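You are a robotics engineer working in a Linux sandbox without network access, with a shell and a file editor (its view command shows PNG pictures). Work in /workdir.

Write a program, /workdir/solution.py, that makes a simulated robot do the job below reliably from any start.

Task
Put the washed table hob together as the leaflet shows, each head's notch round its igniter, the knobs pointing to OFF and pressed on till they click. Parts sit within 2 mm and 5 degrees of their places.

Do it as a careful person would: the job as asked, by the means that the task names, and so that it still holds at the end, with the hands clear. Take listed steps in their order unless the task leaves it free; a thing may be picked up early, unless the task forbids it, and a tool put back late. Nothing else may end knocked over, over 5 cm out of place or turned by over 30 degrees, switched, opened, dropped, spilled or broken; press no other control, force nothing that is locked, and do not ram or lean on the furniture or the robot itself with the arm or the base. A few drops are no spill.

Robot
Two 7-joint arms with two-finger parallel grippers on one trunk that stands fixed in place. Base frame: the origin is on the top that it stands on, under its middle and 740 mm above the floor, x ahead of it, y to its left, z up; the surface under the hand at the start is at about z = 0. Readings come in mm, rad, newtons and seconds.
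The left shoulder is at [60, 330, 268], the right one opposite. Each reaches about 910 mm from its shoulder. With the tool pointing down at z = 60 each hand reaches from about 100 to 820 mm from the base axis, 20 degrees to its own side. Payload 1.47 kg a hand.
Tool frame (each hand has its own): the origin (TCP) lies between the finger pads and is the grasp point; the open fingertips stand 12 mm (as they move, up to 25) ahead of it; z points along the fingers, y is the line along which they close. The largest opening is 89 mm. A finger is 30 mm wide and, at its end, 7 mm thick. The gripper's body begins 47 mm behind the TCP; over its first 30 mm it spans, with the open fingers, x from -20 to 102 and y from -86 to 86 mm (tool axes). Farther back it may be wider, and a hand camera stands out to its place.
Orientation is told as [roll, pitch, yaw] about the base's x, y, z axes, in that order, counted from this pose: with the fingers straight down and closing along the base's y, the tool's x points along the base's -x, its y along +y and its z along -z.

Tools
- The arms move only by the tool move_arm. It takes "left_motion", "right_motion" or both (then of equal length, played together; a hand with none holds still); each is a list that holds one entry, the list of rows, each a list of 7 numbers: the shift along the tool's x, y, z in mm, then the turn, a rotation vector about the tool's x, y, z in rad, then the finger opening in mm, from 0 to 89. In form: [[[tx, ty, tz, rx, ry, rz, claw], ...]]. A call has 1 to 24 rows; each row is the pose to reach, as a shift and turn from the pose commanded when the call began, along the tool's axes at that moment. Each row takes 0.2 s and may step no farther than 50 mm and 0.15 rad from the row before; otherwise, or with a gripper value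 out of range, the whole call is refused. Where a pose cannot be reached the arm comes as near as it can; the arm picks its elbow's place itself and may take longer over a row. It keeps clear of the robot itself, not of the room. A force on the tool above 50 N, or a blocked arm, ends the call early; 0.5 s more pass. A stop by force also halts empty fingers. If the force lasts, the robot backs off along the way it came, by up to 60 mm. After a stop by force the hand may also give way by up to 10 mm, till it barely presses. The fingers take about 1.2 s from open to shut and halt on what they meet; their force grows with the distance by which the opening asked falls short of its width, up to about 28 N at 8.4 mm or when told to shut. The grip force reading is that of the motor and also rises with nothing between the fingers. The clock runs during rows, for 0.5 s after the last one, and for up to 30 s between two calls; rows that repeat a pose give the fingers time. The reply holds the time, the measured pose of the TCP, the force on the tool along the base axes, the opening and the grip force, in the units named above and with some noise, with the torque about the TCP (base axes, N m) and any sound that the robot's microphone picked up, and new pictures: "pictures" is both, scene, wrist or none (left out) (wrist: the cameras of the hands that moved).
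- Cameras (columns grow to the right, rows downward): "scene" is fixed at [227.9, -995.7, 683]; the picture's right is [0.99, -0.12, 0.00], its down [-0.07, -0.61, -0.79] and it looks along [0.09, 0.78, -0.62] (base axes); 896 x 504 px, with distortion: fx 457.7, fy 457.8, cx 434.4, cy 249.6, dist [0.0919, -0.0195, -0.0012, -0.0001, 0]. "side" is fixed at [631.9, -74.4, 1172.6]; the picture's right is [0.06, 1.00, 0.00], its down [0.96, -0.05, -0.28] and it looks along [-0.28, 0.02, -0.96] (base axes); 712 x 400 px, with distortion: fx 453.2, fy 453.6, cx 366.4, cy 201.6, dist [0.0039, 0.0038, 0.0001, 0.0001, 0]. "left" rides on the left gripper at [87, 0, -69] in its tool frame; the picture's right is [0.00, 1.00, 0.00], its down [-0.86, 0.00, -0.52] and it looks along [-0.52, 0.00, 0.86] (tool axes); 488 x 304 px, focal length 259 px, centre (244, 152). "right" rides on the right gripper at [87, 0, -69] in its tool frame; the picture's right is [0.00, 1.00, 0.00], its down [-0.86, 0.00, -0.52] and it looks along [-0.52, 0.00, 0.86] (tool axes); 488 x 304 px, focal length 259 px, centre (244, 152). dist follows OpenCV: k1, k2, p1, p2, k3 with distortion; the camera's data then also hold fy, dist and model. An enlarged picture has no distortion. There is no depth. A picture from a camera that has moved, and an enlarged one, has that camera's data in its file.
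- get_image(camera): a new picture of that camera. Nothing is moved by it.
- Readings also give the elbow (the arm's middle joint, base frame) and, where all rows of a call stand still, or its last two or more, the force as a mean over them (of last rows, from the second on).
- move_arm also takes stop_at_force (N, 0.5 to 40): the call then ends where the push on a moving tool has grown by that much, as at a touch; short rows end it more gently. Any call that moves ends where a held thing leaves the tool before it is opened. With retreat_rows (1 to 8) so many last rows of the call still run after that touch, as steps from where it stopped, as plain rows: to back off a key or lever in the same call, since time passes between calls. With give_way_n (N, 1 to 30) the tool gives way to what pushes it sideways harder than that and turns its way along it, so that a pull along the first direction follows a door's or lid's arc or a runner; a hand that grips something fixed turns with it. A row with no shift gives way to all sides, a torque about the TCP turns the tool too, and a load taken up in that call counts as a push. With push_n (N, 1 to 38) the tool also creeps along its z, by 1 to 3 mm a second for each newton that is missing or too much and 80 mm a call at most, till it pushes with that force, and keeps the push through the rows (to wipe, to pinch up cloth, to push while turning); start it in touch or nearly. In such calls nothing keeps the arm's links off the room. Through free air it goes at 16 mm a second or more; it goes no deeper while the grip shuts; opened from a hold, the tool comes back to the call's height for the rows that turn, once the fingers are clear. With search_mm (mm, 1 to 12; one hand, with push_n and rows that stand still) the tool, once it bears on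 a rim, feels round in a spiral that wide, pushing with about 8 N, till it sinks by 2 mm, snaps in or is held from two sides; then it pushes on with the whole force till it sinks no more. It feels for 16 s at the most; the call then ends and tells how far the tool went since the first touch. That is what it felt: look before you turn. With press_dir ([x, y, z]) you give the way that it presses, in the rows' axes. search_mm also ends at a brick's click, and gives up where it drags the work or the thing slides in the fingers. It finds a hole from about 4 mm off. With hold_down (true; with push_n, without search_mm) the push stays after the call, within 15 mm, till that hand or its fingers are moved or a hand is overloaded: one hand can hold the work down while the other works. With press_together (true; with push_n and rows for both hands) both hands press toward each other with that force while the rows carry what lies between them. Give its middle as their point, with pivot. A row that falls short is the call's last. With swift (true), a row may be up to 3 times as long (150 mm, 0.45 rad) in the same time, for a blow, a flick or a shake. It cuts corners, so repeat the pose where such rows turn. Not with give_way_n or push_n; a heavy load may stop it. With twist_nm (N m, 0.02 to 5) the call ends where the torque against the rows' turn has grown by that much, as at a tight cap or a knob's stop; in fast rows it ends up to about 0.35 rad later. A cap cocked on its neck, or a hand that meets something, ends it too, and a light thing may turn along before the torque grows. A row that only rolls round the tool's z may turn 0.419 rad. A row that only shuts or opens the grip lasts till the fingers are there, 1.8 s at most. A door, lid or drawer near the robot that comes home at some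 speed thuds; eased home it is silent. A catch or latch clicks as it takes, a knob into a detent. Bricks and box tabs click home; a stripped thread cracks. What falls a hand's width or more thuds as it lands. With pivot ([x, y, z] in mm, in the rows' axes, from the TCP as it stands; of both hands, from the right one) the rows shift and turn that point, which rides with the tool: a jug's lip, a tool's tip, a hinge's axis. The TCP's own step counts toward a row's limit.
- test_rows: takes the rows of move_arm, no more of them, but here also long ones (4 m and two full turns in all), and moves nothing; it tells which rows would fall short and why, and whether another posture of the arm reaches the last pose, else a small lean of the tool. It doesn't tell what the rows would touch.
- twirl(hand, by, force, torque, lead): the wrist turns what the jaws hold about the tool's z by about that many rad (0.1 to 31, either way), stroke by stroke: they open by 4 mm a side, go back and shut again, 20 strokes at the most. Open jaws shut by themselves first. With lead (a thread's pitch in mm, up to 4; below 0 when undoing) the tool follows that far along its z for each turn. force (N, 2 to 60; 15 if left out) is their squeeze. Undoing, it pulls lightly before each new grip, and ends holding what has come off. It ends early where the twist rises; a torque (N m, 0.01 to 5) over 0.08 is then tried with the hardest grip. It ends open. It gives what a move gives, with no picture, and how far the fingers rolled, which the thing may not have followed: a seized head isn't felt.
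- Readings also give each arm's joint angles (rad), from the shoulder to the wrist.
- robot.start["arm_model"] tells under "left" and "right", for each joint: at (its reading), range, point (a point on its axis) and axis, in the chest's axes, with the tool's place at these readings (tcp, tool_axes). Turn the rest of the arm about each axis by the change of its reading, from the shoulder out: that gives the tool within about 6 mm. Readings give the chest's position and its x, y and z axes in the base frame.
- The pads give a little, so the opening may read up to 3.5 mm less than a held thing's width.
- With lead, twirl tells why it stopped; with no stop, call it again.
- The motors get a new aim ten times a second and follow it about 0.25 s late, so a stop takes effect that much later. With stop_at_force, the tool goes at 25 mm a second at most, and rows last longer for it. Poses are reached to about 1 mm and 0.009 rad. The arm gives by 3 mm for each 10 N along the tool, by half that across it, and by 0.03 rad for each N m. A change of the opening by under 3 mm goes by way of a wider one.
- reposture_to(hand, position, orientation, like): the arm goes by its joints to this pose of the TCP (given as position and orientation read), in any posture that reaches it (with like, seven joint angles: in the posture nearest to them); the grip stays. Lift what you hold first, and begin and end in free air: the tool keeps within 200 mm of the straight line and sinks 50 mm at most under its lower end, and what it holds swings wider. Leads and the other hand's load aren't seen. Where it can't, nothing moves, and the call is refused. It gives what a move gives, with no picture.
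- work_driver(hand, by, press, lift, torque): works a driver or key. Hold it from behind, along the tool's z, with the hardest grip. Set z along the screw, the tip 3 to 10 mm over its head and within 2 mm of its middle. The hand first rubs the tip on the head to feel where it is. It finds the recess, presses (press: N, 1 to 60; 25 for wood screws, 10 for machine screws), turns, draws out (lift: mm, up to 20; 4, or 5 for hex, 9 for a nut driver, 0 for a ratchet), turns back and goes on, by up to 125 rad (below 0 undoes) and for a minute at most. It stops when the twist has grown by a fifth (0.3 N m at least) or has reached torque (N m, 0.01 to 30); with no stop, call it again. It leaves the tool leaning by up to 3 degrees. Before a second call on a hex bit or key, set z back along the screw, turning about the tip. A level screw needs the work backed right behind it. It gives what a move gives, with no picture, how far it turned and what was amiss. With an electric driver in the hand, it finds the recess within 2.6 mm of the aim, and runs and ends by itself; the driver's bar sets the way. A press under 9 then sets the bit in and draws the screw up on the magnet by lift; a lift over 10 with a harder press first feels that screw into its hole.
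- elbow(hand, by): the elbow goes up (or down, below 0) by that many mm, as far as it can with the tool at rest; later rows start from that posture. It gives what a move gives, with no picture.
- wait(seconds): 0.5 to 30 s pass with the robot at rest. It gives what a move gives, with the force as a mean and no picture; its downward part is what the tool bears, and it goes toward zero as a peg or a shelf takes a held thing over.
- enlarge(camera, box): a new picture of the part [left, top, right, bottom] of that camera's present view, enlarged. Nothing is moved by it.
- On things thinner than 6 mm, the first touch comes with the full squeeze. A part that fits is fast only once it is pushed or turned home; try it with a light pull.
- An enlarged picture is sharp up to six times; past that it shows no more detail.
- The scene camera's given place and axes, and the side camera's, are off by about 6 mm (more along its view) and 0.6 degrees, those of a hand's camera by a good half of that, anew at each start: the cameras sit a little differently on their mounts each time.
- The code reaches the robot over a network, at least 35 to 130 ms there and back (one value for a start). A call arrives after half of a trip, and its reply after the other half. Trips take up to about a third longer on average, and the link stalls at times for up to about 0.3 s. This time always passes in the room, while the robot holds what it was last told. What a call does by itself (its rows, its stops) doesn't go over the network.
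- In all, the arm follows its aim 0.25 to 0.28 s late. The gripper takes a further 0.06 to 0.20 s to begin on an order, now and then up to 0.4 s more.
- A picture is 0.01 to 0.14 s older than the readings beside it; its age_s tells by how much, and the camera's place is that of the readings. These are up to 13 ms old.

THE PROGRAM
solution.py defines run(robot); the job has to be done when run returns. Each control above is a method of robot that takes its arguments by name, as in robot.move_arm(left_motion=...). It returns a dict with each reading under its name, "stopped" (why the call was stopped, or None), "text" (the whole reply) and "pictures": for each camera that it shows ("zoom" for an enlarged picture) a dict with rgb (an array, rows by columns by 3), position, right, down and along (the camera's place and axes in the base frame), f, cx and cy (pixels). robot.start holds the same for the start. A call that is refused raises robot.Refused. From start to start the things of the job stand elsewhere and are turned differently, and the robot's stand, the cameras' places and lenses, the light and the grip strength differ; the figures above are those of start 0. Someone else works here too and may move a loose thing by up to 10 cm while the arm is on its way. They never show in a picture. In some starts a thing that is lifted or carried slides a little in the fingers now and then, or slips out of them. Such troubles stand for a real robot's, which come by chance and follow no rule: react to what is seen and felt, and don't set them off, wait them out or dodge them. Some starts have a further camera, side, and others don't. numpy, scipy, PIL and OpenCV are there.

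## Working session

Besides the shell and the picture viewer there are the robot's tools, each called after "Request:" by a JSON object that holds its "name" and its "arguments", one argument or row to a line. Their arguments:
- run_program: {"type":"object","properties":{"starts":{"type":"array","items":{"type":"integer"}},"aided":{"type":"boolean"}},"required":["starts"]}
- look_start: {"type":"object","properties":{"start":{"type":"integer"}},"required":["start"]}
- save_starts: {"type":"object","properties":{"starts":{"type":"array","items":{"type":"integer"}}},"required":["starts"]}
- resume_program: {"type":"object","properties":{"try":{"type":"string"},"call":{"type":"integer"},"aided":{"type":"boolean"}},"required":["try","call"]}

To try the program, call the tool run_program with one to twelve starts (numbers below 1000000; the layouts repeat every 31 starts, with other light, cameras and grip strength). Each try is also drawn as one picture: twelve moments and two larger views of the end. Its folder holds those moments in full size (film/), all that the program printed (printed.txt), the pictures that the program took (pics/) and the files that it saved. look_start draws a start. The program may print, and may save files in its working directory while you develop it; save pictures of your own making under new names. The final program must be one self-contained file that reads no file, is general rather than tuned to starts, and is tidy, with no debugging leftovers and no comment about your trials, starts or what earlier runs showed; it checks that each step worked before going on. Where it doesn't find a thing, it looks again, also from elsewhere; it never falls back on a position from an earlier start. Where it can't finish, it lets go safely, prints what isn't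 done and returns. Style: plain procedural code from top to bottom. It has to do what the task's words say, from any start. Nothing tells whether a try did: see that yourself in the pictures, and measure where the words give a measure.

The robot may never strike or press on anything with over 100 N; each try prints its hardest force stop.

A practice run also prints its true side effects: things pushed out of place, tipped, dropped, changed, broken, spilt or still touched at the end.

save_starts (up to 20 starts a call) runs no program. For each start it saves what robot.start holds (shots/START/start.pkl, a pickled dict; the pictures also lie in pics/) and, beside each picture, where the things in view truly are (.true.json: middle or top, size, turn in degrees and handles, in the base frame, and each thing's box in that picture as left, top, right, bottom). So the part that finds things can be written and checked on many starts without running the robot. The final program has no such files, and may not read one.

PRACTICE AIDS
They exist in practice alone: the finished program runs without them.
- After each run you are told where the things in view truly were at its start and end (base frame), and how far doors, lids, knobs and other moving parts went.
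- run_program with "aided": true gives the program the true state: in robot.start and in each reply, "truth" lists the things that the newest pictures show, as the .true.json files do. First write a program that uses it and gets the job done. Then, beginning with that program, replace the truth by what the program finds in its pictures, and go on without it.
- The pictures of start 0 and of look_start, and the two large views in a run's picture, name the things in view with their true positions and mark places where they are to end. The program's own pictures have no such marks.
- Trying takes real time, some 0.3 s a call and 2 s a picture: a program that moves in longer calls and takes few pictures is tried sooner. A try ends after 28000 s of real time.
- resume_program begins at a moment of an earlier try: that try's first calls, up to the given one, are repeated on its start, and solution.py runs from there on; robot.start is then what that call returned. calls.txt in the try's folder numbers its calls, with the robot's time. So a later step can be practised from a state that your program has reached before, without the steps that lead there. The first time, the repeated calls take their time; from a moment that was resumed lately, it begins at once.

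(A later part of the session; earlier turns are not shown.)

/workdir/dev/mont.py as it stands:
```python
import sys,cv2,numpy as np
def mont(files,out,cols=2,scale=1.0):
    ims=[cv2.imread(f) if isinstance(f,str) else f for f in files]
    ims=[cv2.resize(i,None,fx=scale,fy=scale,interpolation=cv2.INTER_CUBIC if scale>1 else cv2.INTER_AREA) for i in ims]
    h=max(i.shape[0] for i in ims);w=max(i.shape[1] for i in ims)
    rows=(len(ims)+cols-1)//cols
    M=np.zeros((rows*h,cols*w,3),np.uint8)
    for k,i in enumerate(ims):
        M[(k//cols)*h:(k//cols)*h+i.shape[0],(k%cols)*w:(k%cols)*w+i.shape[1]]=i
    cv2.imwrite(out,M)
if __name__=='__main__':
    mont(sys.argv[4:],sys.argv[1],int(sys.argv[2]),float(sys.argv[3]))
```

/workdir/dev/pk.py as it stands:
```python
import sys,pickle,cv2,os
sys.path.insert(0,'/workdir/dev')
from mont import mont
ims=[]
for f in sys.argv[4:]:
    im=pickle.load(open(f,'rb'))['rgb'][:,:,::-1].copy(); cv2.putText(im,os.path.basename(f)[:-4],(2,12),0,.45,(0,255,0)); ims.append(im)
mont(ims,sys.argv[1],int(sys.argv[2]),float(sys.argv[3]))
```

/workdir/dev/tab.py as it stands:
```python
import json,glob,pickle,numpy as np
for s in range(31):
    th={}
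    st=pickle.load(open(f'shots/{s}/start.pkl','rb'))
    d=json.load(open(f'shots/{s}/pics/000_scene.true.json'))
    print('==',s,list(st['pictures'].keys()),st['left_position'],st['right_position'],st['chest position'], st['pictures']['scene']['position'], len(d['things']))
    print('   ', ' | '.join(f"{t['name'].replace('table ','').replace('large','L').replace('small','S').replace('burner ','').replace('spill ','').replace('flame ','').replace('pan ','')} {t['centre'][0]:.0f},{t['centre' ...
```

View /workdir/start0/pics/000_scene.png

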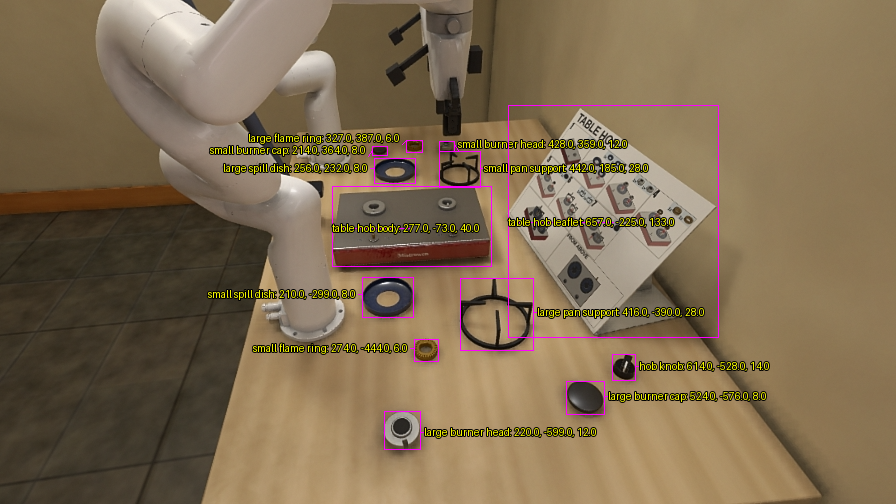

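```bash
cd /workdir && ls runs/007_start0 && cat dev/meas_parts.py && python3 dev/tab.py | cut -c1-520
```

```text
calls.txt
film
film.png
left_Lseat0.pkl
left_Lseat1.pkl
left_Lseat2.pkl
left_Lseat3.pkl
left_Lspin0.pkl
left_Lspin1.pkl
left_Lspin2.pkl
left_Lspin3.pkl
left_Sseat0.pkl
left_Sseat1.pkl
left_Sseat2.pkl
left_Sseat3.pkl
left_Sspin0.pkl
left_Sspin1.pkl
left_Sspin2.pkl
left_Sspin3.pkl
left_hob0.pkl
left_hob1.pkl
left_hob2.pkl
left_hob3.pkl
left_large_flame_ring0.pkl
left_large_flame_ring1.pkl
left_large_flame_ring2.pkl
left_large_spill_dish0.pkl
left_large_spill_dish1.pkl
left_large_spill_dish2.pkl
left_small_burner_cap0.pkl
left_small_burner_cap1.pkl
left_small_burner_cap2.pkl
left_small_burner_head0.pkl
left_small_burner_head1.pkl
left_small_burner_head2.pkl
left_small_pan_support0.pkl
left_small_pan_support1.pkl
left_small_pan_support2.pkl
pics
printed.txt
right_Lseat0.pkl
right_Lseat1.pkl
right_Lseat2.pkl
right_Lseat3.pkl
right_Lspin0.pkl
right_Lspin1.pkl
right_Lspin2.pkl
right_Lspin3.pkl
right_Sseat0.pkl
right_Sseat1.pkl
right_Sseat2.pkl
right_Sseat3.pkl
right_Sspin0.pkl
right_Sspin1.pkl
right_Sspin2.pkl
right_Sspin3.pkl
right_hob0.pkl
right_hob1.pkl
right_hob2.pkl
right_hob3.pkl
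right_hob_knob00.pkl
right_hob_knob01.pkl
right_hob_knob02.pkl
right_large_burner_cap0.pkl
right_large_burner_cap1.pkl
right_large_burner_cap2.pkl
right_large_burner_head0.pkl
right_large_burner_head1.pkl
right_large_burner_head2.pkl
right_large_pan_support0.pkl
right_large_pan_support1.pkl
right_large_pan_support2.pkl
right_small_flame_ring0.pkl
right_small_flame_ring1.pkl
right_small_flame_ring2.pkl
right_small_spill_dish0.pkl
right_small_spill_dish1.pkl
right_small_spill_dish2.pkl
solution.py
from meas import *
import json
hp=json.load(open('hobpar2.json')); cam={k:v for k,v in hp.items() if k[:4] in('left','righ')}
def views(n,old=None):
    V=[load(f) for f in sorted(glob.glob(f'/workdir/runs/007_start0/*_{n}?.pkl'))]
    if 0: V+=[load5(old+'_top'),load5(old+'_obl')]
    return V
def head(p):
    R,b=p['R'],p['rb']; a=np.arcsin(p['nw']/R)+.03; ro=np.sqrt(R*R-p['nw']**2); z=p['z1']
    E=[hoop(R,z,a0=a,a1=TAU-a),hoop(R,p['z0'],a0=a,a1=TAU-a),hoop(b,z),hoop(p['rb2'],p['z2']),hoop(p['rk'],p['z2']),rod([p['nd'],-p['nw'],z],[p['nd'],p['nw'],z]),rod([p['nd'],-p['nw'],z],[ro,-p['nw'],z]),rod([p['nd'],p['nw'],z],[ro,p['nw'],z])]
    return np.vstack(E),[(0,0,-1,R,p['z0'],z),(0,0,-1,b-.3,z-1,p['z2']-.7)],[]
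def ring(p):
    return np.vstack([hoop(p['R'],p['z1']),hoop(p['R'],p['z0']),hoop(p['ri'],p['z1']),hoop(p['ri0'],p['z0']),hoop(p['ri2'],p['z2'])]),[(0,0,p['ri2'],p['R'],0,p['z2']),(0,0,p['ri'],p['R'],0,p['z1'])],[]
def cap(p):
    return np.vstack([hoop(p['R'],p['z1']),hoop(p['R'],p['z0'])]),[(0,0,-1,p['R'],p['z0'],p['z1']),(0,0,-1,p['R']*.6,p['z0'],p['z1']+2)],[]
def dish(p):
    return np.vstack([hoop(p['R'],p['z1']),hoop(p['R0'],p['z0']),hoop(p['Ri'],p['z1']),hoop(p['h'],p['zh']),hoop(p['h'],p['zh0']),hoop(p['Rf'],p['zf'])]),[(0,0,p['Ri'],p['R0'],0,p['z1']),(0,0,p['h'],p['R0'],0,p['zh'])],[]
def sup(p):
    E=[hoop(p['R'],p['z1']),hoop(p['R'],p['z0']),hoop(p['Ri'],p['z1']),hoop(p['Ri'],p['z0'])]; B=[]; t=p['t']
    for k in range(4):
        a=np.pi/4+k*np.pi/2; A=[]
        for s in(-t,t):
            A+=[rod([p['a0'],s,p['zt']],[p['a1'],s,p['zt']],12),rod([p['a0'],s,p['zb']],[p['l0'],s,p['zb']],12),rod([p['l0'],s,p['z1']],[p['l0'],s,p['zb']],12),rod([p['a1'],s,p['z1']],[p['a1'],s,p['zt']],12)]
        A+=[rod([p['a0'],-t,p['zt']],[p['a0'],t,p['zt']],3),rod([p['a1'],-t,p['zt']],[p['a1'],t,p['zt']],3)]
        A=np.vstack(A); E.append(np.c_[A[:,:3]@rz(a).T,A[:,3:]@rz(a).T]); B+=[(a,[p['a0'],-t,p['zb']],[p['a1'],t,p['zt']]),(a,[p['l0'],-t,0],[p['a1'],t,p['zt']])]
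    return np.vstack(E),[(0,0,p['Ri'],p['R'],0,p['z1'])],B
def knob(p):
    l,t,z=p['l'],p['t'],p['zt']; 
    E=[hoop(p['R'],p['z0']),hoop(p['R1'],p['z1']),hoop(p['R2'],p['z2'])]
    E+=[rod([-l+2,s*t,zz],[l-2,s*t,zz],12) for s in(-1,1) for zz in (z,p['z2'])]+[rod([s*l,-t+2,z],[s*l,t-2,z],5) for s in(-1,1)]
    E+=[rod([p['w0'],s*p['ww'],p['zw']],[p['w1'],s*p['ww'],p['zw']],12) for s in(-1,1)]+[rod([w,-1,p['zw']],[w,1,p['zw']],3) for w in (p['w0'],p['w1'])]
    return np.vstack(E),[(0,0,-1,p['R1'],0,p['z1']),(0,0,-1,p['R2'],0,p['z2'])],[(0,[-l,-t,0],[l,t,z])]
J={'Lhead':(views('large_burner_head','Lhead'),head,dict(x=220,y=-599,yaw=-81,R=28,z0=8,z1=19,rb=16,rb2=15,rk=13.5,z2=24,nw=4.5,nd=19)),
'Shead':(views('small_burner_head'),head,dict(x=428,y=359,yaw=-144,R=22.5,z0=8,z1=19,rb=10.5,rb2=9.5,rk=8,z2=24,nw=4.5,nd=14)),
'Lring':(views('large_flame_ring'),ring,dict(x=327,y=387,yaw=0,R=27,z0=0,z1=12,ri=18,ri0=17,ri2=17,z2=11)),
'Sring':(views('small_flame_ring'),ring,dict(x=273,y=-443.9,yaw=0,R=21.5,z0=0,z1=12,ri=12.5,ri0=11.5,ri2=11.5,z2=11)),
'Lcap':(views('large_burner_cap'),cap,dict(x=524,y=-576,yaw=0,R=28,z0=5,z1=12)),
'Ldish':(views('large_spill_dish'),dish,dict(x=256,y=232,yaw=0,R=61,R0=61,Rf=58.5,zf=4,Ri=59,z0=0,z1=15,h=29,zh=2,zh0=0)),
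'Sdish':(views('small_spill_dish','Sdish'),dish,dict(x=210,y=-299,yaw=0,R=52,R0=52,Rf=49.5,zf=4,Ri=50,z0=0,z1=15,h=23.5,zh=2,zh0=0)),
'Lsup':(views('large_pan_support','Lsup'),sup,dict(x=415,y=-389.3,yaw=-54,R=68,Ri=62,z0=0,z1=7,t=2.8,a0=20,a1=68,l0=62,zt=56,zb=48)),
'Ssup':(views('small_pan_support'),sup,dict(x=441,y=185.7,yaw=-117,R=59,Ri=53,z0=0,z1=7,t=2.8,a0=20,a1=59,l0=53,zt=56,zb=48)),
'knob':(views('hob_knob0'),knob,dict(x=613,y=-527.5,yaw=142+90,R=18,z0=0,R1=17,z1=13,R2=15.5,z2=14,l=16.5,t=6,zt=27,zw=28,w0=2,w1=16,ww=1.2))}
for n in sys.argv[1:]:
    V,m,p=J[n]; free=list(p); p.update(cam); print(n)
    p,_=bundle(V,m,p,['x','y','yaw'],reach=(2,1.5))
    p,_=bundle(V,m,p,free,reach=(2,1.5,1,.7,.5,.5) if 'sup' not in n else (3,2.5,2,1.5,1,.7,.7),draw=f'/workdir/view/{n}.png',cols=3)
== 0 ['scene', 'right', 'left', 'side'] [368.7, 131.7, 315.7] [351.3, -173.0, 334.5] [0.1, 0.1, 268.0] [ 227.9 -995.7  683. ] 14
    hob body 277,-73 y-2 s350 | L dish 256,232 y64 s122 | L head 220,-599 y9 s56 | L ring 327,387 y126 s54 | L cap 524,-576 y88 s56 | L support 416,-390 y-54 s136 | S dish 210,-299 y7 s104 | S head 428,359 y-54 s45 | S ring 274,-444 y66 s43 | S cap 214,364 y88 s45 | S support 442,185 y-117 s118 | hob knob 675,128 y-32 s36 | hob knob 614,-528 y142 s36 | hob leaflet 657,-225 y-82 s420
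== 1 ['scene', 'right', 'left', 'side'] [318.8, -33.6, 376.1] [68.4, -730.4, 376.1] [-0.1, 0.0, 268.0] [ 545.6 -798.8 1004.1] 13
    hob body 294,-200 y-90 s350 | L dish 196,91 y-66 s122 | L head 143,-657 y5 s56 | L ring 569,190 y-164 s54 | L cap 441,-704 y81 s56 | L support 388,-477 y-65 s136 | S dish 169,-460 y-111 s104 | S head 481,-153 y-54 s45 | S ring 349,-648 y-112 s43 | S cap 372,211 y-128 s45 | S support 405,70 y-119 s118 | hob knob 7,114 y77 s36 | hob knob 54,-522 y79 s36
== 2 ['scene', 'right', 'left', 'side'] [437.8, 150.2, 295.2] [411.4, -211.5, 300.6] [-0.1, 0.1, 268.1] [  310.6 -1065.9   719.2] 14
    hob body 340,-108 y-91 s350 | L dish 189,162 y-75 s122 | L head 543,-446 y-63 s56 | L ring 382,387 y-95 s54 | L cap 195,-611 y-163 s56 | L support 435,-607 y169 s136 | S dish 373,-367 y89 s104 | S head 322,266 y-126 s45 | S ring 217,-349 y171 s43 | S cap 187,339 y66 s45 | S support 506,232 y7 s118 | hob knob 272,404 y-175 s36 | hob knob 534,-349 y173 s36 | hob leaflet 625,-75 y-91 s420
== 3 ['scene', 'right', 'left', 'side'] [399.9, 233.1, 343.2] [446.3, -122.5, 271.4] [-0.1, -0.1, 268.0] [623.9 814.9 913.7] 14
    hob body 256,119 y1 s350 | L dish 205,446 y-36 s122 | L head 140,-87 y56 s56 | L ring 379,495 y-143 s54 | L cap 316,-387 y17 s56 | L support 487,-232 y-110 s136 | S dish 245,-226 y68 s104 | S head 192,572 y0 s45 | S ring 78,-243 y110 s43 | S cap 470,334 y17 s45 | S support 564,583 y-65 s118 | hob knob 513,422 y-12 s36 | hob knob 540,-378 y-113 s36 | hob leaflet 633,109 y-88 s420
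== 4 ['scene', 'right', 'left', 'side'] [385.7, 67.9, 293.2] [256.6, -678.9, 283.6] [0.1, -0.1, 268.1] [ 622.1 -741.1  950.5] 14
    hob body 297,-127 y-4 s350 | L dish 195,103 y-106 s122 | L head 251,-496 y-20 s56 | L ring 167,299 y-161 s54 | L cap 597,-463 y-16 s56 | L support 458,-430 y-93 s136 | S dish 237,-362 y-173 s104 | S head 538,139 y156 s45 | S ring 395,-593 y-24 s43 | S cap 497,306 y131 s45 | S support 378,114 y-139 s118 | hob knob 306,360 y-78 s36 | hob knob 488,-597 y-36 s36 | hob leaflet 679,-150 y-90 s420
== 5 ['scene', 'right', 'left', 'side'] [354.2, 166.8, 334.4] [341.1, -192.0, 364.4] [-0.1, 0.0, 268.0] [  469.  -1087.8  1127. ] 14
    hob body 312,-35 y-172 s350 | L dish 251,229 y-86 s122 | L head 233,-419 y155 s56 | L ring 388,474 y-108 s54 | L cap 624,-328 y64 s56 | L support 383,-344 y-67 s136 | S dish 197,-296 y88 s104 | S head 194,340 y-32 s45 | S ring 409,-578 y-55 s43 | S cap 100,181 y-105 s45 | S support 480,283 y73 s118 | hob knob 359,324 y45 s36 | hob knob 537,-379 y-149 s36 | hob leaflet 627,-25 y-93 s420
== 6 ['scene', 'right', 'left', 'side'] [431.2, 473.9, 292.6] [462.7, 9.7, 268.0] [-0.0, 0.2, 268.0] [ 475.  1444.7  862.6] 14
    hob body 344,250 y-90 s350 | L dish 75,491 y105 s122 | L head 455,-162 y13 s56 | L ring 251,737 y146 s54 | L cap 582,-149 y76 s56 | L support 455,-24 y-91 s136 | S dish 300,-51 y-172 s104 | S head 422,740 y-111 s45 | S ring 105,-38 y-160 s43 | S cap 603,632 y-158 s45 | S support 416,544 y-101 s118 | hob knob 588,553 y119 s36 | hob knob 264,-222 y-119 s36 | hob leaflet 662,246 y-85 s420
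== 7 ['scene', 'right', 'left', 'side'] [500.6, -8.1, 288.5] [186.2, -710.2, 306.0] [0.2, 0.0, 268.0] [ 609.2 -944.6  894.8] 14
    hob body 344,-250 y-90 s350 | L dish 163,48 y-80 s122 | L head 423,-698 y41 s56 | L ring 322,179 y-53 s54 | L cap 604,-525 y115 s56 | L support 409,-574 y-90 s136 | S dish 127,-541 y57 s104 | S head 624,22 y97 s45 | S ring 196,-726 y3 s43 | S cap 155,195 y146 s45 | S support 439,28 y-97 s118 | hob knob 441,139 y-4 s36 | hob knob 542,-723 y101 s36 | hob leaflet 649,-248 y-90 s420
== 8 ['scene', 'right', 'left', 'side'] [461.5, 34.4, 345.1] [338.9, -315.3, 360.6] [-0.1, 0.0, 268.1] [359.7 681.1 825.8] 14
    hob body 344,-150 y-90 s350 | L dish 213,122 y-91 s122 | L head 619,-552 y154 s56 | L ring 374,319 y-117 s54 | L cap 153,-506 y-36 s56 | L support 438,-427 y-65 s136 | S dish 279,-442 y1 s104 | S head 533,290 y-143 s45 | S ring 249,-569 y-7 s43 | S cap 260,329 y-120 s45 | S support 471,145 y-117 s118 | hob knob 112,229 y49 s36 | hob knob 463,-600 y148 s36 | hob leaflet 656,-174 y-92 s420
== 9 ['scene', 'right', 'left', 'side'] [388.0, 53.6, 313.9] [344.1, -187.2, 334.6] [-0.0, 0.1, 267.9] [  59.5 -768.5 1045.6] 14
    hob body 269,-77 y-179 s350 | L dish 288,194 y-56 s122 | L head 176,-543 y43 s56 | L ring 300,421 y-22 s54 | L cap 404,-587 y69 s56 | L support 476,-392 y-65 s136 | S dish 280,-318 y-100 s104 | S head 530,63 y-12 s45 | S ring 136,-430 y-144 s43 | S cap 50,220 y-149 s45 | S support 483,184 y-114 s118 | hob knob 456,409 y45 s36 | hob knob 609,-545 y82 s36 | hob leaflet 687,-86 y-89 s420
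== 10 ['scene', 'right', 'left', 'side'] [498.5, -29.1, 292.2] [391.5, -540.6, 318.0] [-0.1, -0.0, 268.0] [381.8 715.3 681.2] 14
    hob body 294,-150 y-90 s350 | L dish 168,118 y-3 s122 | L head 543,-477 y-79 s56 | L ring 334,198 y-158 s54 | L cap 477,-623 y-105 s56 | L support 393,-412 y88 s136 | S dish 226,-409 y-102 s104 | S head 373,289 y-18 s45 | S ring 204,-622 y-146 s43 | S cap 243,233 y146 s45 | S support 490,149 y86 s118 | hob knob 473,258 y80 s36 | hob knob 335,-623 y156 s36 | hob leaflet 601,-203 y-88 s420
== 11 ['scene', 'right', 'left', 'side'] [375.0, 552.1, 323.1] [385.8, 68.0, 309.2] [-0.0, 0.0, 267.9] [653.3 894.9 843.6] 14
    hob body 354,225 y10 s350 | L dish 134,497 y117 s122 | L head 303,-307 y159 s56 | L ring 305,468 y-78 s54 | L cap 585,-294 y-174 s56 | L support 442,-145 y-68 s136 | S dish 204,-71 y-41 s104 | S head 564,620 y150 s45 | S ring 300,-219 y108 s43 | S cap 316,541 y-92 s45 | S support 472,467 y99 s118 | hob knob 633,413 y175 s36 | hob knob 356,29 y-109 s36 | hob leaflet 662,81 y-90 s420
== 12 ['scene', 'right', 'left', 'side'] [405.8, 292.6, 311.4] [381.0, -90.0, 360.4] [0.0, -0.1, 268.0] [ 113.2 -934.3  686.8] 14
    hob body 269,-67 y-178 s350 | L dish 199,195 y28 s122 | L head 337,-567 y-155 s56 | L ring 370,337 y100 s54 | L cap 434,-482 y141 s56 | L support 404,-335 y-80 s136 | S dish 236,-281 y84 s104 | S head 496,301 y-180 s45 | S ring 119,-409 y-163 s43 | S cap 380,479 y93 s45 | S support 463,170 y-123 s118 | hob knob 608,322 y-9 s36 | hob knob 506,21 y-5 s36 | hob leaflet 666,32 y-87 s420
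== 13 ['scene', 'right', 'left', 'side'] [385.4, -69.6, 312.8] [186.6, -709.9, 287.8] [0.0, 0.0, 267.9] [ 571.8 -959.7  871.3] 14
    hob body 344,-250 y-90 s350 | L dish 271,23 y-66 s122 | L head 378,-731 y-20 s56 | L ring 599,40 y-98 s54 | L cap 649,-522 y152 s56 | L support 450,-552 y-82 s136 | S dish 159,-682 y-118 s104 | S head 482,288 y124 s45 | S ring 147,-549 y-45 s43 | S cap 14,-137 y-161 s45 | S support 446,23 y-117 s118 | hob knob 191,145 y159 s36 | hob knob 517,-280 y107 s36 | hob leaflet 660,-221 y-89 s420
== 14 ['scene', 'right', 'left', 'side'] [318.8, 32.2, 376.1] [115.2, -726.9, 298.6] [0.0, 0.1, 267.8] [  338.6 -1098.5   704.4] 13
    hob body 344,-150 y-90 s350 | L dish 123,121 y75 s122 | L head 111,-557 y-47 s56 | L ring 631,155 y-146 s54 | L cap 452,-396 y-75 s56 | L support 495,-591 y-170 s136 | S dish 292,-453 y-104 s104 | S head 450,278 y-33 s45 | S ring 160,-402 y86 s43 | S cap 358,341 y-52 s45 | S support 424,146 y110 s118 | hob knob 242,100 y-172 s36 | hob knob 371,-675 y-107 s36
== 15 ['scene', 'right', 'left', 'side'] [462.6, -10.7, 322.3] [350.6, -301.7, 361.6] [-0.1, 0.1, 268.1] [408.7 687.7 707.1] 14
    hob body 307,-164 y-175 s350 | L dish 174,180 y56 s122 | L head 329,-586 y-81 s56 | L ring 426,311 y-14 s54 | L cap 449,-581 y3 s56 | L support 463,-417 y-91 s136 | S dish 213,-406 y-138 s104 | S head 544,295 y-11 s45 | S ring 210,-639 y78 s43 | S cap 166,35 y-82 s45 | S support 367,164 y-78 s118 | hob knob 688,122 y-156 s36 | hob knob 637,-416 y23 s36 | hob leaflet 686,-151 y-90 s420
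== 16 ['scene', 'right', 'left', 'side'] [444.6, 361.8, 340.7] [318.7, -32.6, 367.9] [-0.0, -0.1, 267.9] [ 423.1 -758.3  735.2] 14
    hob body 309,78 y-3 s350 | L dish 216,328 y-76 s122 | L head 283,-298 y167 s56 | L ring 326,547 y-53 s54 | L cap 703,-272 y-90 s56 | L support 422,-222 y-15 s136 | S dish 240,-160 y92 s104 | S head 452,512 y-128 s45 | S ring 568,-295 y137 s43 | S cap 617,478 y-78 s45 | S support 489,346 y-115 s118 | hob knob 263,467 y-84 s36 | hob knob 126,-223 y-68 s36 | hob leaflet 686,78 y-91 s420
== 17 ['scene', 'right', 'left', 'side'] [492.8, -15.1, 286.6] [358.0, -487.4, 376.2] [-0.0, 0.0, 267.9] [ 615.3 -633.9  978.9] 14
    hob body 344,-100 y-90 s350 | L dish 274,174 y-79 s122 | L head 440,-519 y-86 s56 | L ring 327,337 y80 s54 | L cap 679,-370 y14 s56 | L support 433,-387 y-178 s136 | S dish 231,-434 y73 s104 | S head 301,408 y178 s45 | S ring 341,-538 y104 s43 | S cap 87,132 y21 s45 | S support 464,206 y-100 s118 | hob knob 581,261 y144 s36 | hob knob 239,-584 y-173 s36 | hob leaflet 656,-45 y-87 s420
== 18 ['scene', 'right', 'left', 'side'] [367.8, 281.0, 354.3] [493.8, -74.5, 347.8] [0.1, -0.1, 268.1] [  361.5 -1211.4   971.8] 14
    hob body 344,0 y-90 s350 | L dish 288,270 y-65 s122 | L head 215,-376 y-54 s56 | L ring 478,416 y168 s54 | L cap 416,-478 y173 s56 | L support 626,-378 y-141 s136 | S dish 141,-210 y101 s104 | S head 116,143 y30 s45 | S ring 363,-293 y104 s43 | S cap 336,490 y101 s45 | S support 451,279 y-102 s118 | hob knob 526,168 y-173 s36 | hob knob 371,-374 y79 s36 | hob leaflet 662,10 y-89 s420
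== 19 ['scene', 'right', 'left', 'side'] [328.1, 213.7, 375.9] [371.8, -123.4, 327.7] [0.0, -0.1, 268.0] [ 531.1 -802.5  733.8] 14
    hob body 344,50 y-90 s350 | L dish 228,490 y76 s122 | L head 168,-253 y143 s56 | L ring 113,232 y14 s54 | L cap 336,-399 y-163 s56 | L support 466,-226 y-68 s136 | S dish 289,-240 y-103 s104 | S head 627,279 y-158 s45 | S ring 173,-337 y160 s43 | S cap 349,500 y124 s45 | S support 393,335 y-107 s118 | hob knob 555,357 y157 s36 | hob knob 571,-392 y-139 s36 | hob leaflet 691,-26 y-90 s420
== 20 ['scene', 'right', 'left', 'side'] [354.6, 297.4, 341.8] [380.8, -91.0, 286.5] [-0.2, -0.1, 268.1] [  96.1 -876.2  718.4] 14
    hob body 345,63 y179 s350 | L dish 250,316 y-32 s122 | L head 249,-301 y149 s56 | L ring 35,161 y-149 s54 | L cap 581,-381 y-177 s56 | L support 438,-272 y-49 s136 | S dish 155,-145 y-78 s104 | S head 612,340 y-16 s45 | S ring 429,-418 y-135 s43 | S cap 436,538 y-60 s45 | S support 446,298 y-121 s118 | hob knob 531,538 y-40 s36 | hob knob 639,-204 y34 s36 | hob leaflet 665,72 y-86 s420
== 21 ['scene', 'right', 'left', 'side'] [453.6, 469.5, 374.2] [462.4, 15.8, 291.7] [0.1, -0.0, 267.9] [602.8 817.9 935.3] 14
    hob body 344,250 y-90 s350 | L dish 278,558 y-91 s122 | L head 347,-265 y74 s56 | L ring 594,549 y-10 s54 | L cap 499,-168 y-89 s56 | L support 421,-24 y-72 s136 | S dish 137,88 y-16 s104 | S head 476,675 y77 s45 | S ring 170,-136 y97 s43 | S cap 94,491 y18 s45 | S support 440,523 y-116 s118 | hob knob 511,315 y-45 s36 | hob knob 691,-103 y-147 s36 | hob leaflet 667,261 y-87 s420
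== 22 ['scene', 'right', 'left', 'side'] [377.2, 518.0, 347.3] [462.7, -7.2, 342.7] [0.1, -0.1, 267.8] [ 479.4 -786.6  877.4] 14
    hob body 308,68 y-175 s350 | L dish 210,313 y58 s122 | L head 214,-363 y-25 s56 | L ring 342,558 y107 s54 | L cap 609,-418 y-174 s56 | L support 323,-194 y-95 s136 | S dish 111,-158 y-88 s104 | S head 435,482 y-99 s45 | S ring 453,-377 y-100 s43 | S cap 133,504 y-74 s45 | S support 437,359 y-12 s118 | hob knob 554,390 y-122 s36 | hob knob 454,-238 y-72 s36 | hob leaflet 675,13 y-89 s420
== 23 ['scene', 'right', 'left', 'side'] [389.2, 250.6, 333.2] [387.6, -55.1, 345.4] [0.1, -0.2, 268.0] [460.6 877.4 788. ] 14
    hob body 344,50 y-90 s350 | L dish 212,337 y-97 s122 | L head 562,-379 y-68 s56 | L ring 399,464 y-32 s54 | L cap 548,-271 y80 s56 | L support 415,-218 y-86 s136 | S dish 123,-174 y98 s104 | S head 174,500 y-175 s45 | S ring 451,-341 y43 s43 | S cap 396,552 y165 s45 | S support 579,393 y53 s118 | hob knob 501,551 y87 s36 | hob knob 442,-460 y-35 s36 | hob leaflet 672,63 y-86 s420
== 24 ['scene', 'right', 'left', 'side'] [388.3, 539.9, 282.2] [385.2, 70.3, 362.4] [-0.1, -0.0, 268.0] [ 406.7  806.8 1061.9] 14
    hob body 334,166 y-179 s350 | L dish 217,423 y74 s122 | L head 313,-329 y134 s56 | L ring 77,560 y86 s54 | L cap 531,-353 y-67 s56 | L support 450,-143 y-67 s136 | S dish 274,-50 y17 s104 | S head 188,550 y32 s45 | S ring 230,-290 y116 s43 | S cap 413,633 y-47 s45 | S support 416,408 y105 s118 | hob knob 536,557 y12 s36 | hob knob 318,-237 y-46 s36 | hob leaflet 642,221 y-93 s420
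== 25 ['scene', 'right', 'left', 'side'] [385.3, -69.8, 306.8] [346.7, -538.8, 336.3] [0.1, -0.0, 268.0] [420.5 940.7 956.8] 14
    hob body 294,-200 y-90 s350 | L dish 169,81 y-37 s122 | L head 266,-652 y-91 s56 | L ring 261,259 y13 s54 | L cap 552,-597 y-89 s56 | L support 388,-477 y-65 s136 | S dish 195,-489 y-133 s104 | S head 621,69 y-151 s45 | S ring 493,-670 y176 s43 | S cap 95,222 y43 s45 | S support 387,93 y-110 s118 | hob knob 493,234 y-65 s36 | hob knob 527,-502 y-169 s36 | hob leaflet 599,-228 y-91 s420
== 26 ['scene', 'right', 'left', 'side'] [352.3, 371.9, 327.6] [390.2, -33.4, 304.0] [-0.0, 0.1, 268.0] [659.5 624.7 989.8] 14
    hob body 344,50 y-90 s350 | L dish 188,311 y-89 s122 | L head 190,-430 y-8 s56 | L ring 288,580 y-87 s54 | L cap 537,-371 y-42 s56 | L support 454,-244 y-92 s136 | S dish 166,-207 y-89 s104 | S head 241,459 y-116 s45 | S ring 41,-146 y-120 s43 | S cap 435,553 y-50 s45 | S support 445,363 y-116 s118 | hob knob 637,336 y-36 s36 | hob knob 301,-339 y4 s36 | hob leaflet 685,54 y-91 s420
== 27 ['scene', 'right', 'left', 'side'] [410.7, 496.8, 304.3] [462.9, 6.7, 350.6] [0.2, -0.1, 267.9] [ 298.1 -633.2  678.8] 14
    hob body 344,250 y-90 s350 | L dish 183,545 y117 s122 | L head 117,93 y11 s56 | L ring 383,711 y20 s54 | L cap 146,-54 y80 s56 | L support 438,-27 y-65 s136 | S dish 282,-40 y-117 s104 | S head 612,502 y158 s45 | S ring 622,-51 y10 s43 | S cap 159,703 y-112 s45 | S support 420,539 y-111 s118 | hob knob 627,600 y15 s36 | hob knob 419,-175 y4 s36 | hob leaflet 667,230 y-95 s420
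== 28 ['scene', 'right', 'left', 'side'] [380.4, 533.7, 346.2] [385.2, 69.8, 359.6] [-0.1, -0.1, 268.1] [  563.  -1268.6  1368.1] 14
    hob body 272,103 y-10 s350 | L dish 373,373 y-156 s122 | L head 520,-273 y8 s56 | L ring 190,392 y179 s54 | L cap 529,-367 y-106 s56 | L support 370,-173 y-64 s136 | S dish 75,-171 y153 s104 | S head 200,312 y-47 s45 | S ring 380,-334 y123 s43 | S cap 237,560 y29 s45 | S support 452,577 y92 s118 | hob knob 567,320 y-122 s36 | hob knob 201,-285 y-26 s36 | hob leaflet 622,59 y-92 s420
== 29 ['scene', 'right', 'left', 'side'] [387.2, 59.5, 314.2] [363.3, -286.9, 338.1] [0.1, -0.1, 268.0] [  586.1 -1664.2  1146.7] 14
    hob body 344,-100 y-90 s350 | L dish 285,172 y-64 s122 | L head 500,-381 y-12 s56 | L ring 304,326 y0 s54 | L cap 359,-489 y-64 s56 | L support 534,-559 y23 s136 | S dish 187,-368 y-102 s104 | S head 605,270 y-18 s45 | S ring 79,-457 y68 s43 | S cap 197,301 y-90 s45 | S support 443,172 y-119 s118 | hob knob 582,185 y-164 s36 | hob knob 169,-579 y51 s36 | hob leaflet 668,-79 y-92 s420
== 30 ['scene', 'right', 'left', 'side'] [389.2, -44.1, 313.8] [68.3, -730.5, 347.2] [0.0, -0.1, 267.9] [ 286.5 -901.6  939. ] 14
    hob body 294,-200 y-90 s350 | L dish 246,79 y-80 s122 | L head -4,-440 y37 s56 | L ring 216,268 y48 s54 | L cap 377,-666 y-161 s56 | L support 391,-483 y-70 s136 | S dish 233,-462 y-120 s104 | S head 405,223 y-40 s45 | S ring 256,-612 y19 s43 | S cap 84,186 y161 s45 | S support 401,87 y-121 s118 | hob knob 500,231 y169 s36 | hob knob 154,-589 y92 s36 | hob leaflet 619,-195 y-84 s420
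```

```bash
cd /workdir && python3 dev/pk.py view/a.png 3 1.3 runs/008_start3/left_sv?.pkl runs/008_start3/right_sv?.pkl runs/008_start7/left_sv?.pkl
```

```text
(no output)
```

View /workdir/view/a.png

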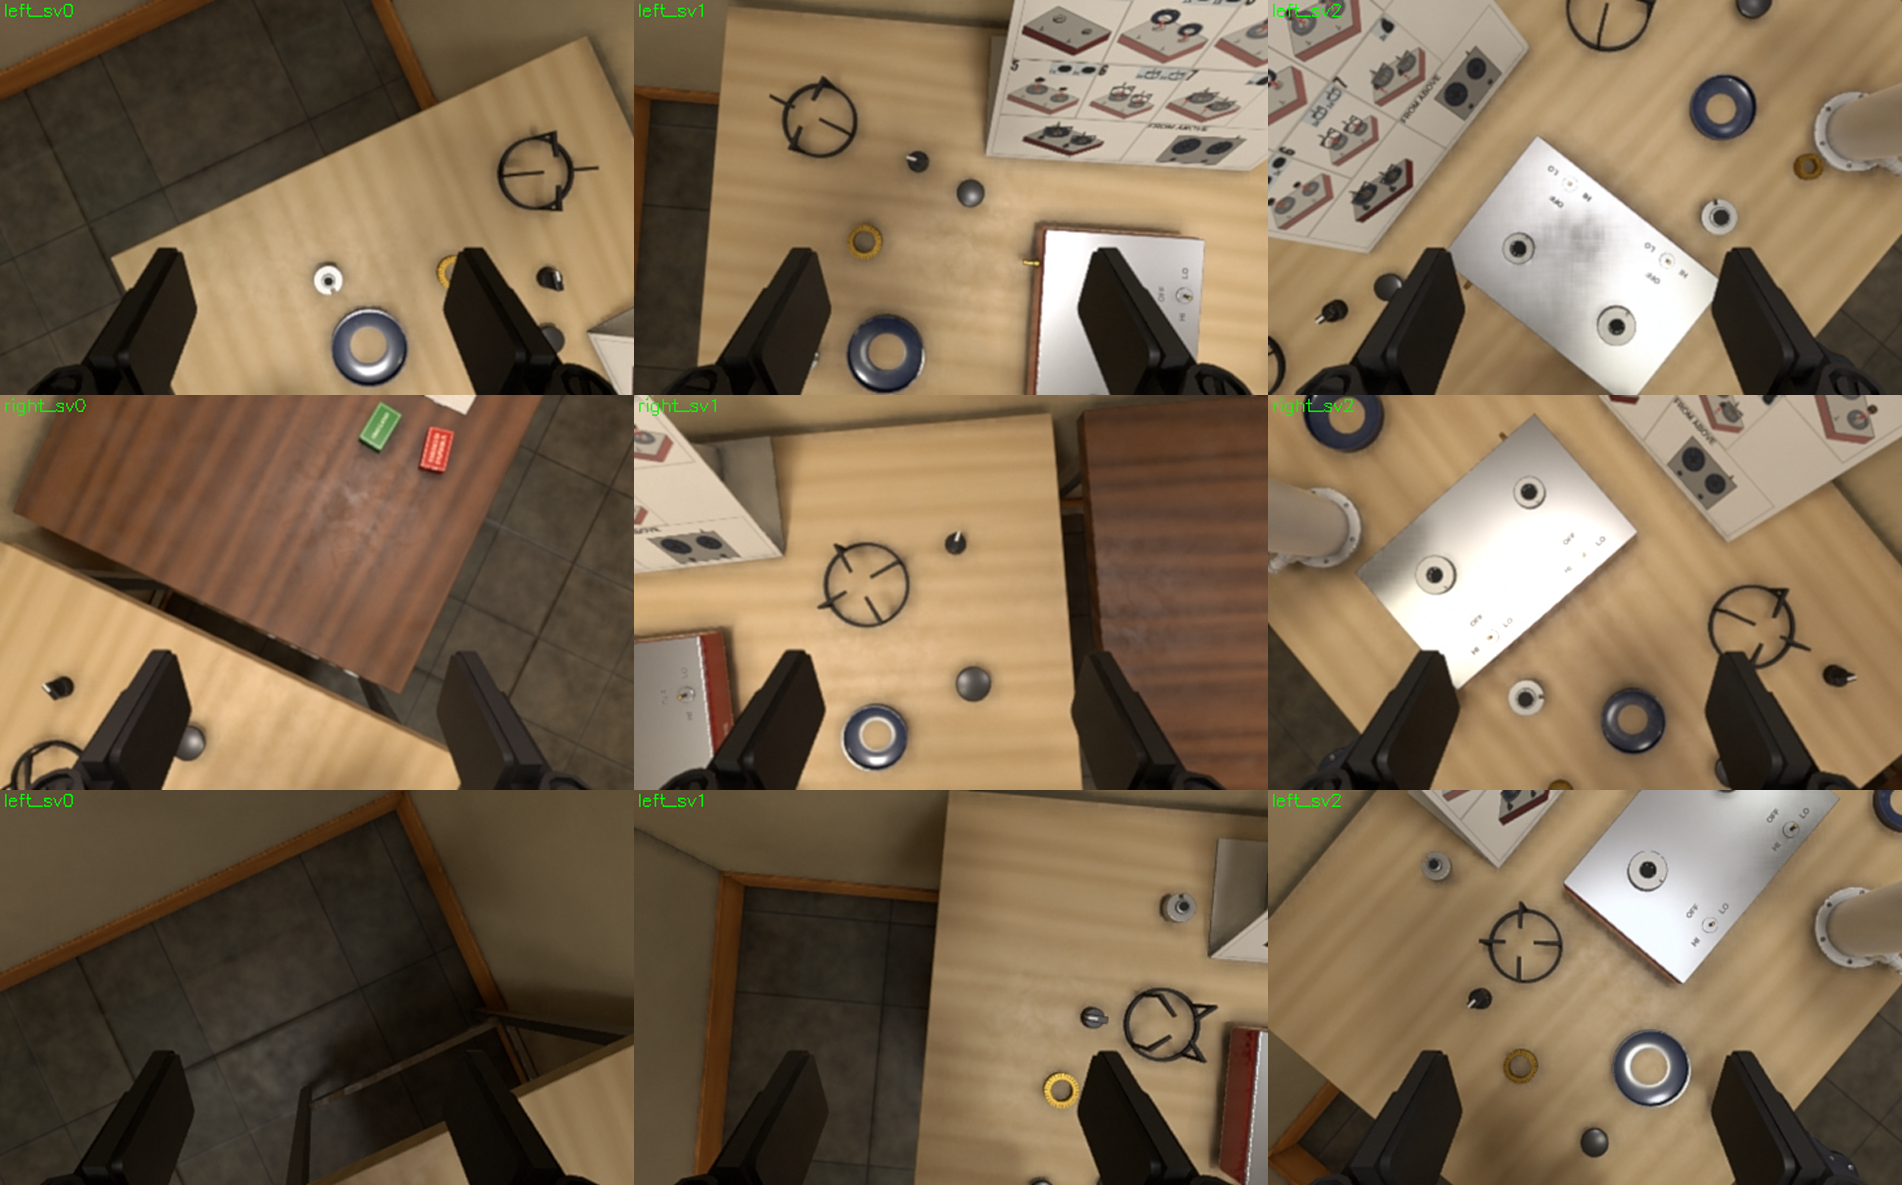

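```bash
cd /workdir && R=runs/007_start0; python3 dev/pk.py view/a.png 4 0.95 $R/left_large_spill_dish1.pkl $R/right_large_burner_head1.pkl $R/left_small_burner_head0.pkl $R/left_large_flame_ring1.pkl $R/right_large_burner_cap1.pkl $R/right_large_pan_support1.pkl $R/right_hob_knob00.pkl $R/right_hob_knob01.pkl $R/right_Lseat1.pkl $R/right_Sseat2.pkl $R/right_Lspin1.pkl $R/right_hob1.pkl; cat shots/0/pics/000_scene.true.json | head -c 1800
```

```text
{"time_s": 0.0, "things": [{"name": "table hob body", "centre": [277.0, -73.0, 40.0], "size": [350.0, 252.0, 80.0], "yaw": -2.0, "tilt": 0, "foot_top_z": [0.0, 80.0], "box": [332, 186, 491, 266]}, {"name": "large spill dish", "centre": [256.0, 232.0, 8.0], "size": [122.0, 122.0, 15.0], "yaw": 64.0, "tilt": 0, "foot_top_z": [0.0, 15.0], "box": [374, 158, 415, 183]}, {"name": "large burner head", "centre": [220.0, -599.0, 12.0], "size": [56.0, 55.0, 24.0], "yaw": 9.0, "tilt": 0, "foot_top_z": [0.0, 24.0], "box": [384, 411, 420, 449]}, {"name": "large flame ring", "centre": [327.0, 387.0, 6.0], "size": [54.0, 54.0, 12.0], "yaw": 126.0, "tilt": 0, "foot_top_z": [0.0, 12.0], "box": [406, 140, 422, 152]}, {"name": "large burner cap", "centre": [524.0, -576.0, 8.0], "size": [56.0, 56.0, 15.0], "yaw": 88.0, "tilt": 0, "foot_top_z": [0.0, 15.0], "box": [566, 381, 604, 414]}, {"name": "large pan support", "centre": [416.0, -390.0, 28.0], "size": [136.0, 136.0, 56.0], "yaw": -54.0, "tilt": 0, "foot_top_z": [0.0, 56.0], "box": [460, 278, 533, 350]}, {"name": "small spill dish", "centre": [210.0, -299.0, 8.0], "size": [104.0, 104.0, 15.0], "yaw": 7.0, "tilt": 0, "foot_top_z": [0.0, 15.0], "box": [362, 277, 413, 317]}, {"name": "small burner head", "centre": [428.0, 359.0, 12.0], "size": [45.0, 44.0, 24.0], "yaw": -54.0, "tilt": 0, "foot_top_z":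 [0.0, 24.0], "box": [439, 141, 454, 151]}, {"name": "small flame ring", "centre": [274.0, -444.0, 6.0], "size": [43.0, 43.0, 12.0], "yaw": 66.0, "tilt": 0, "foot_top_z": [0.0, 12.0], "box": [414, 339, 438, 361]}, {"name": "small burner cap", "centre": [214.0, 364.0, 8.0], "size": [45.0, 45.0, 15.0], "yaw": 88.0, "tilt": 0, "foot_top_z": [0.0, 15.0], "box": [372, 146, 387, 155]}, {"name": "small pan support", "centre": [442.0, 185.0, 28.0], "s
```

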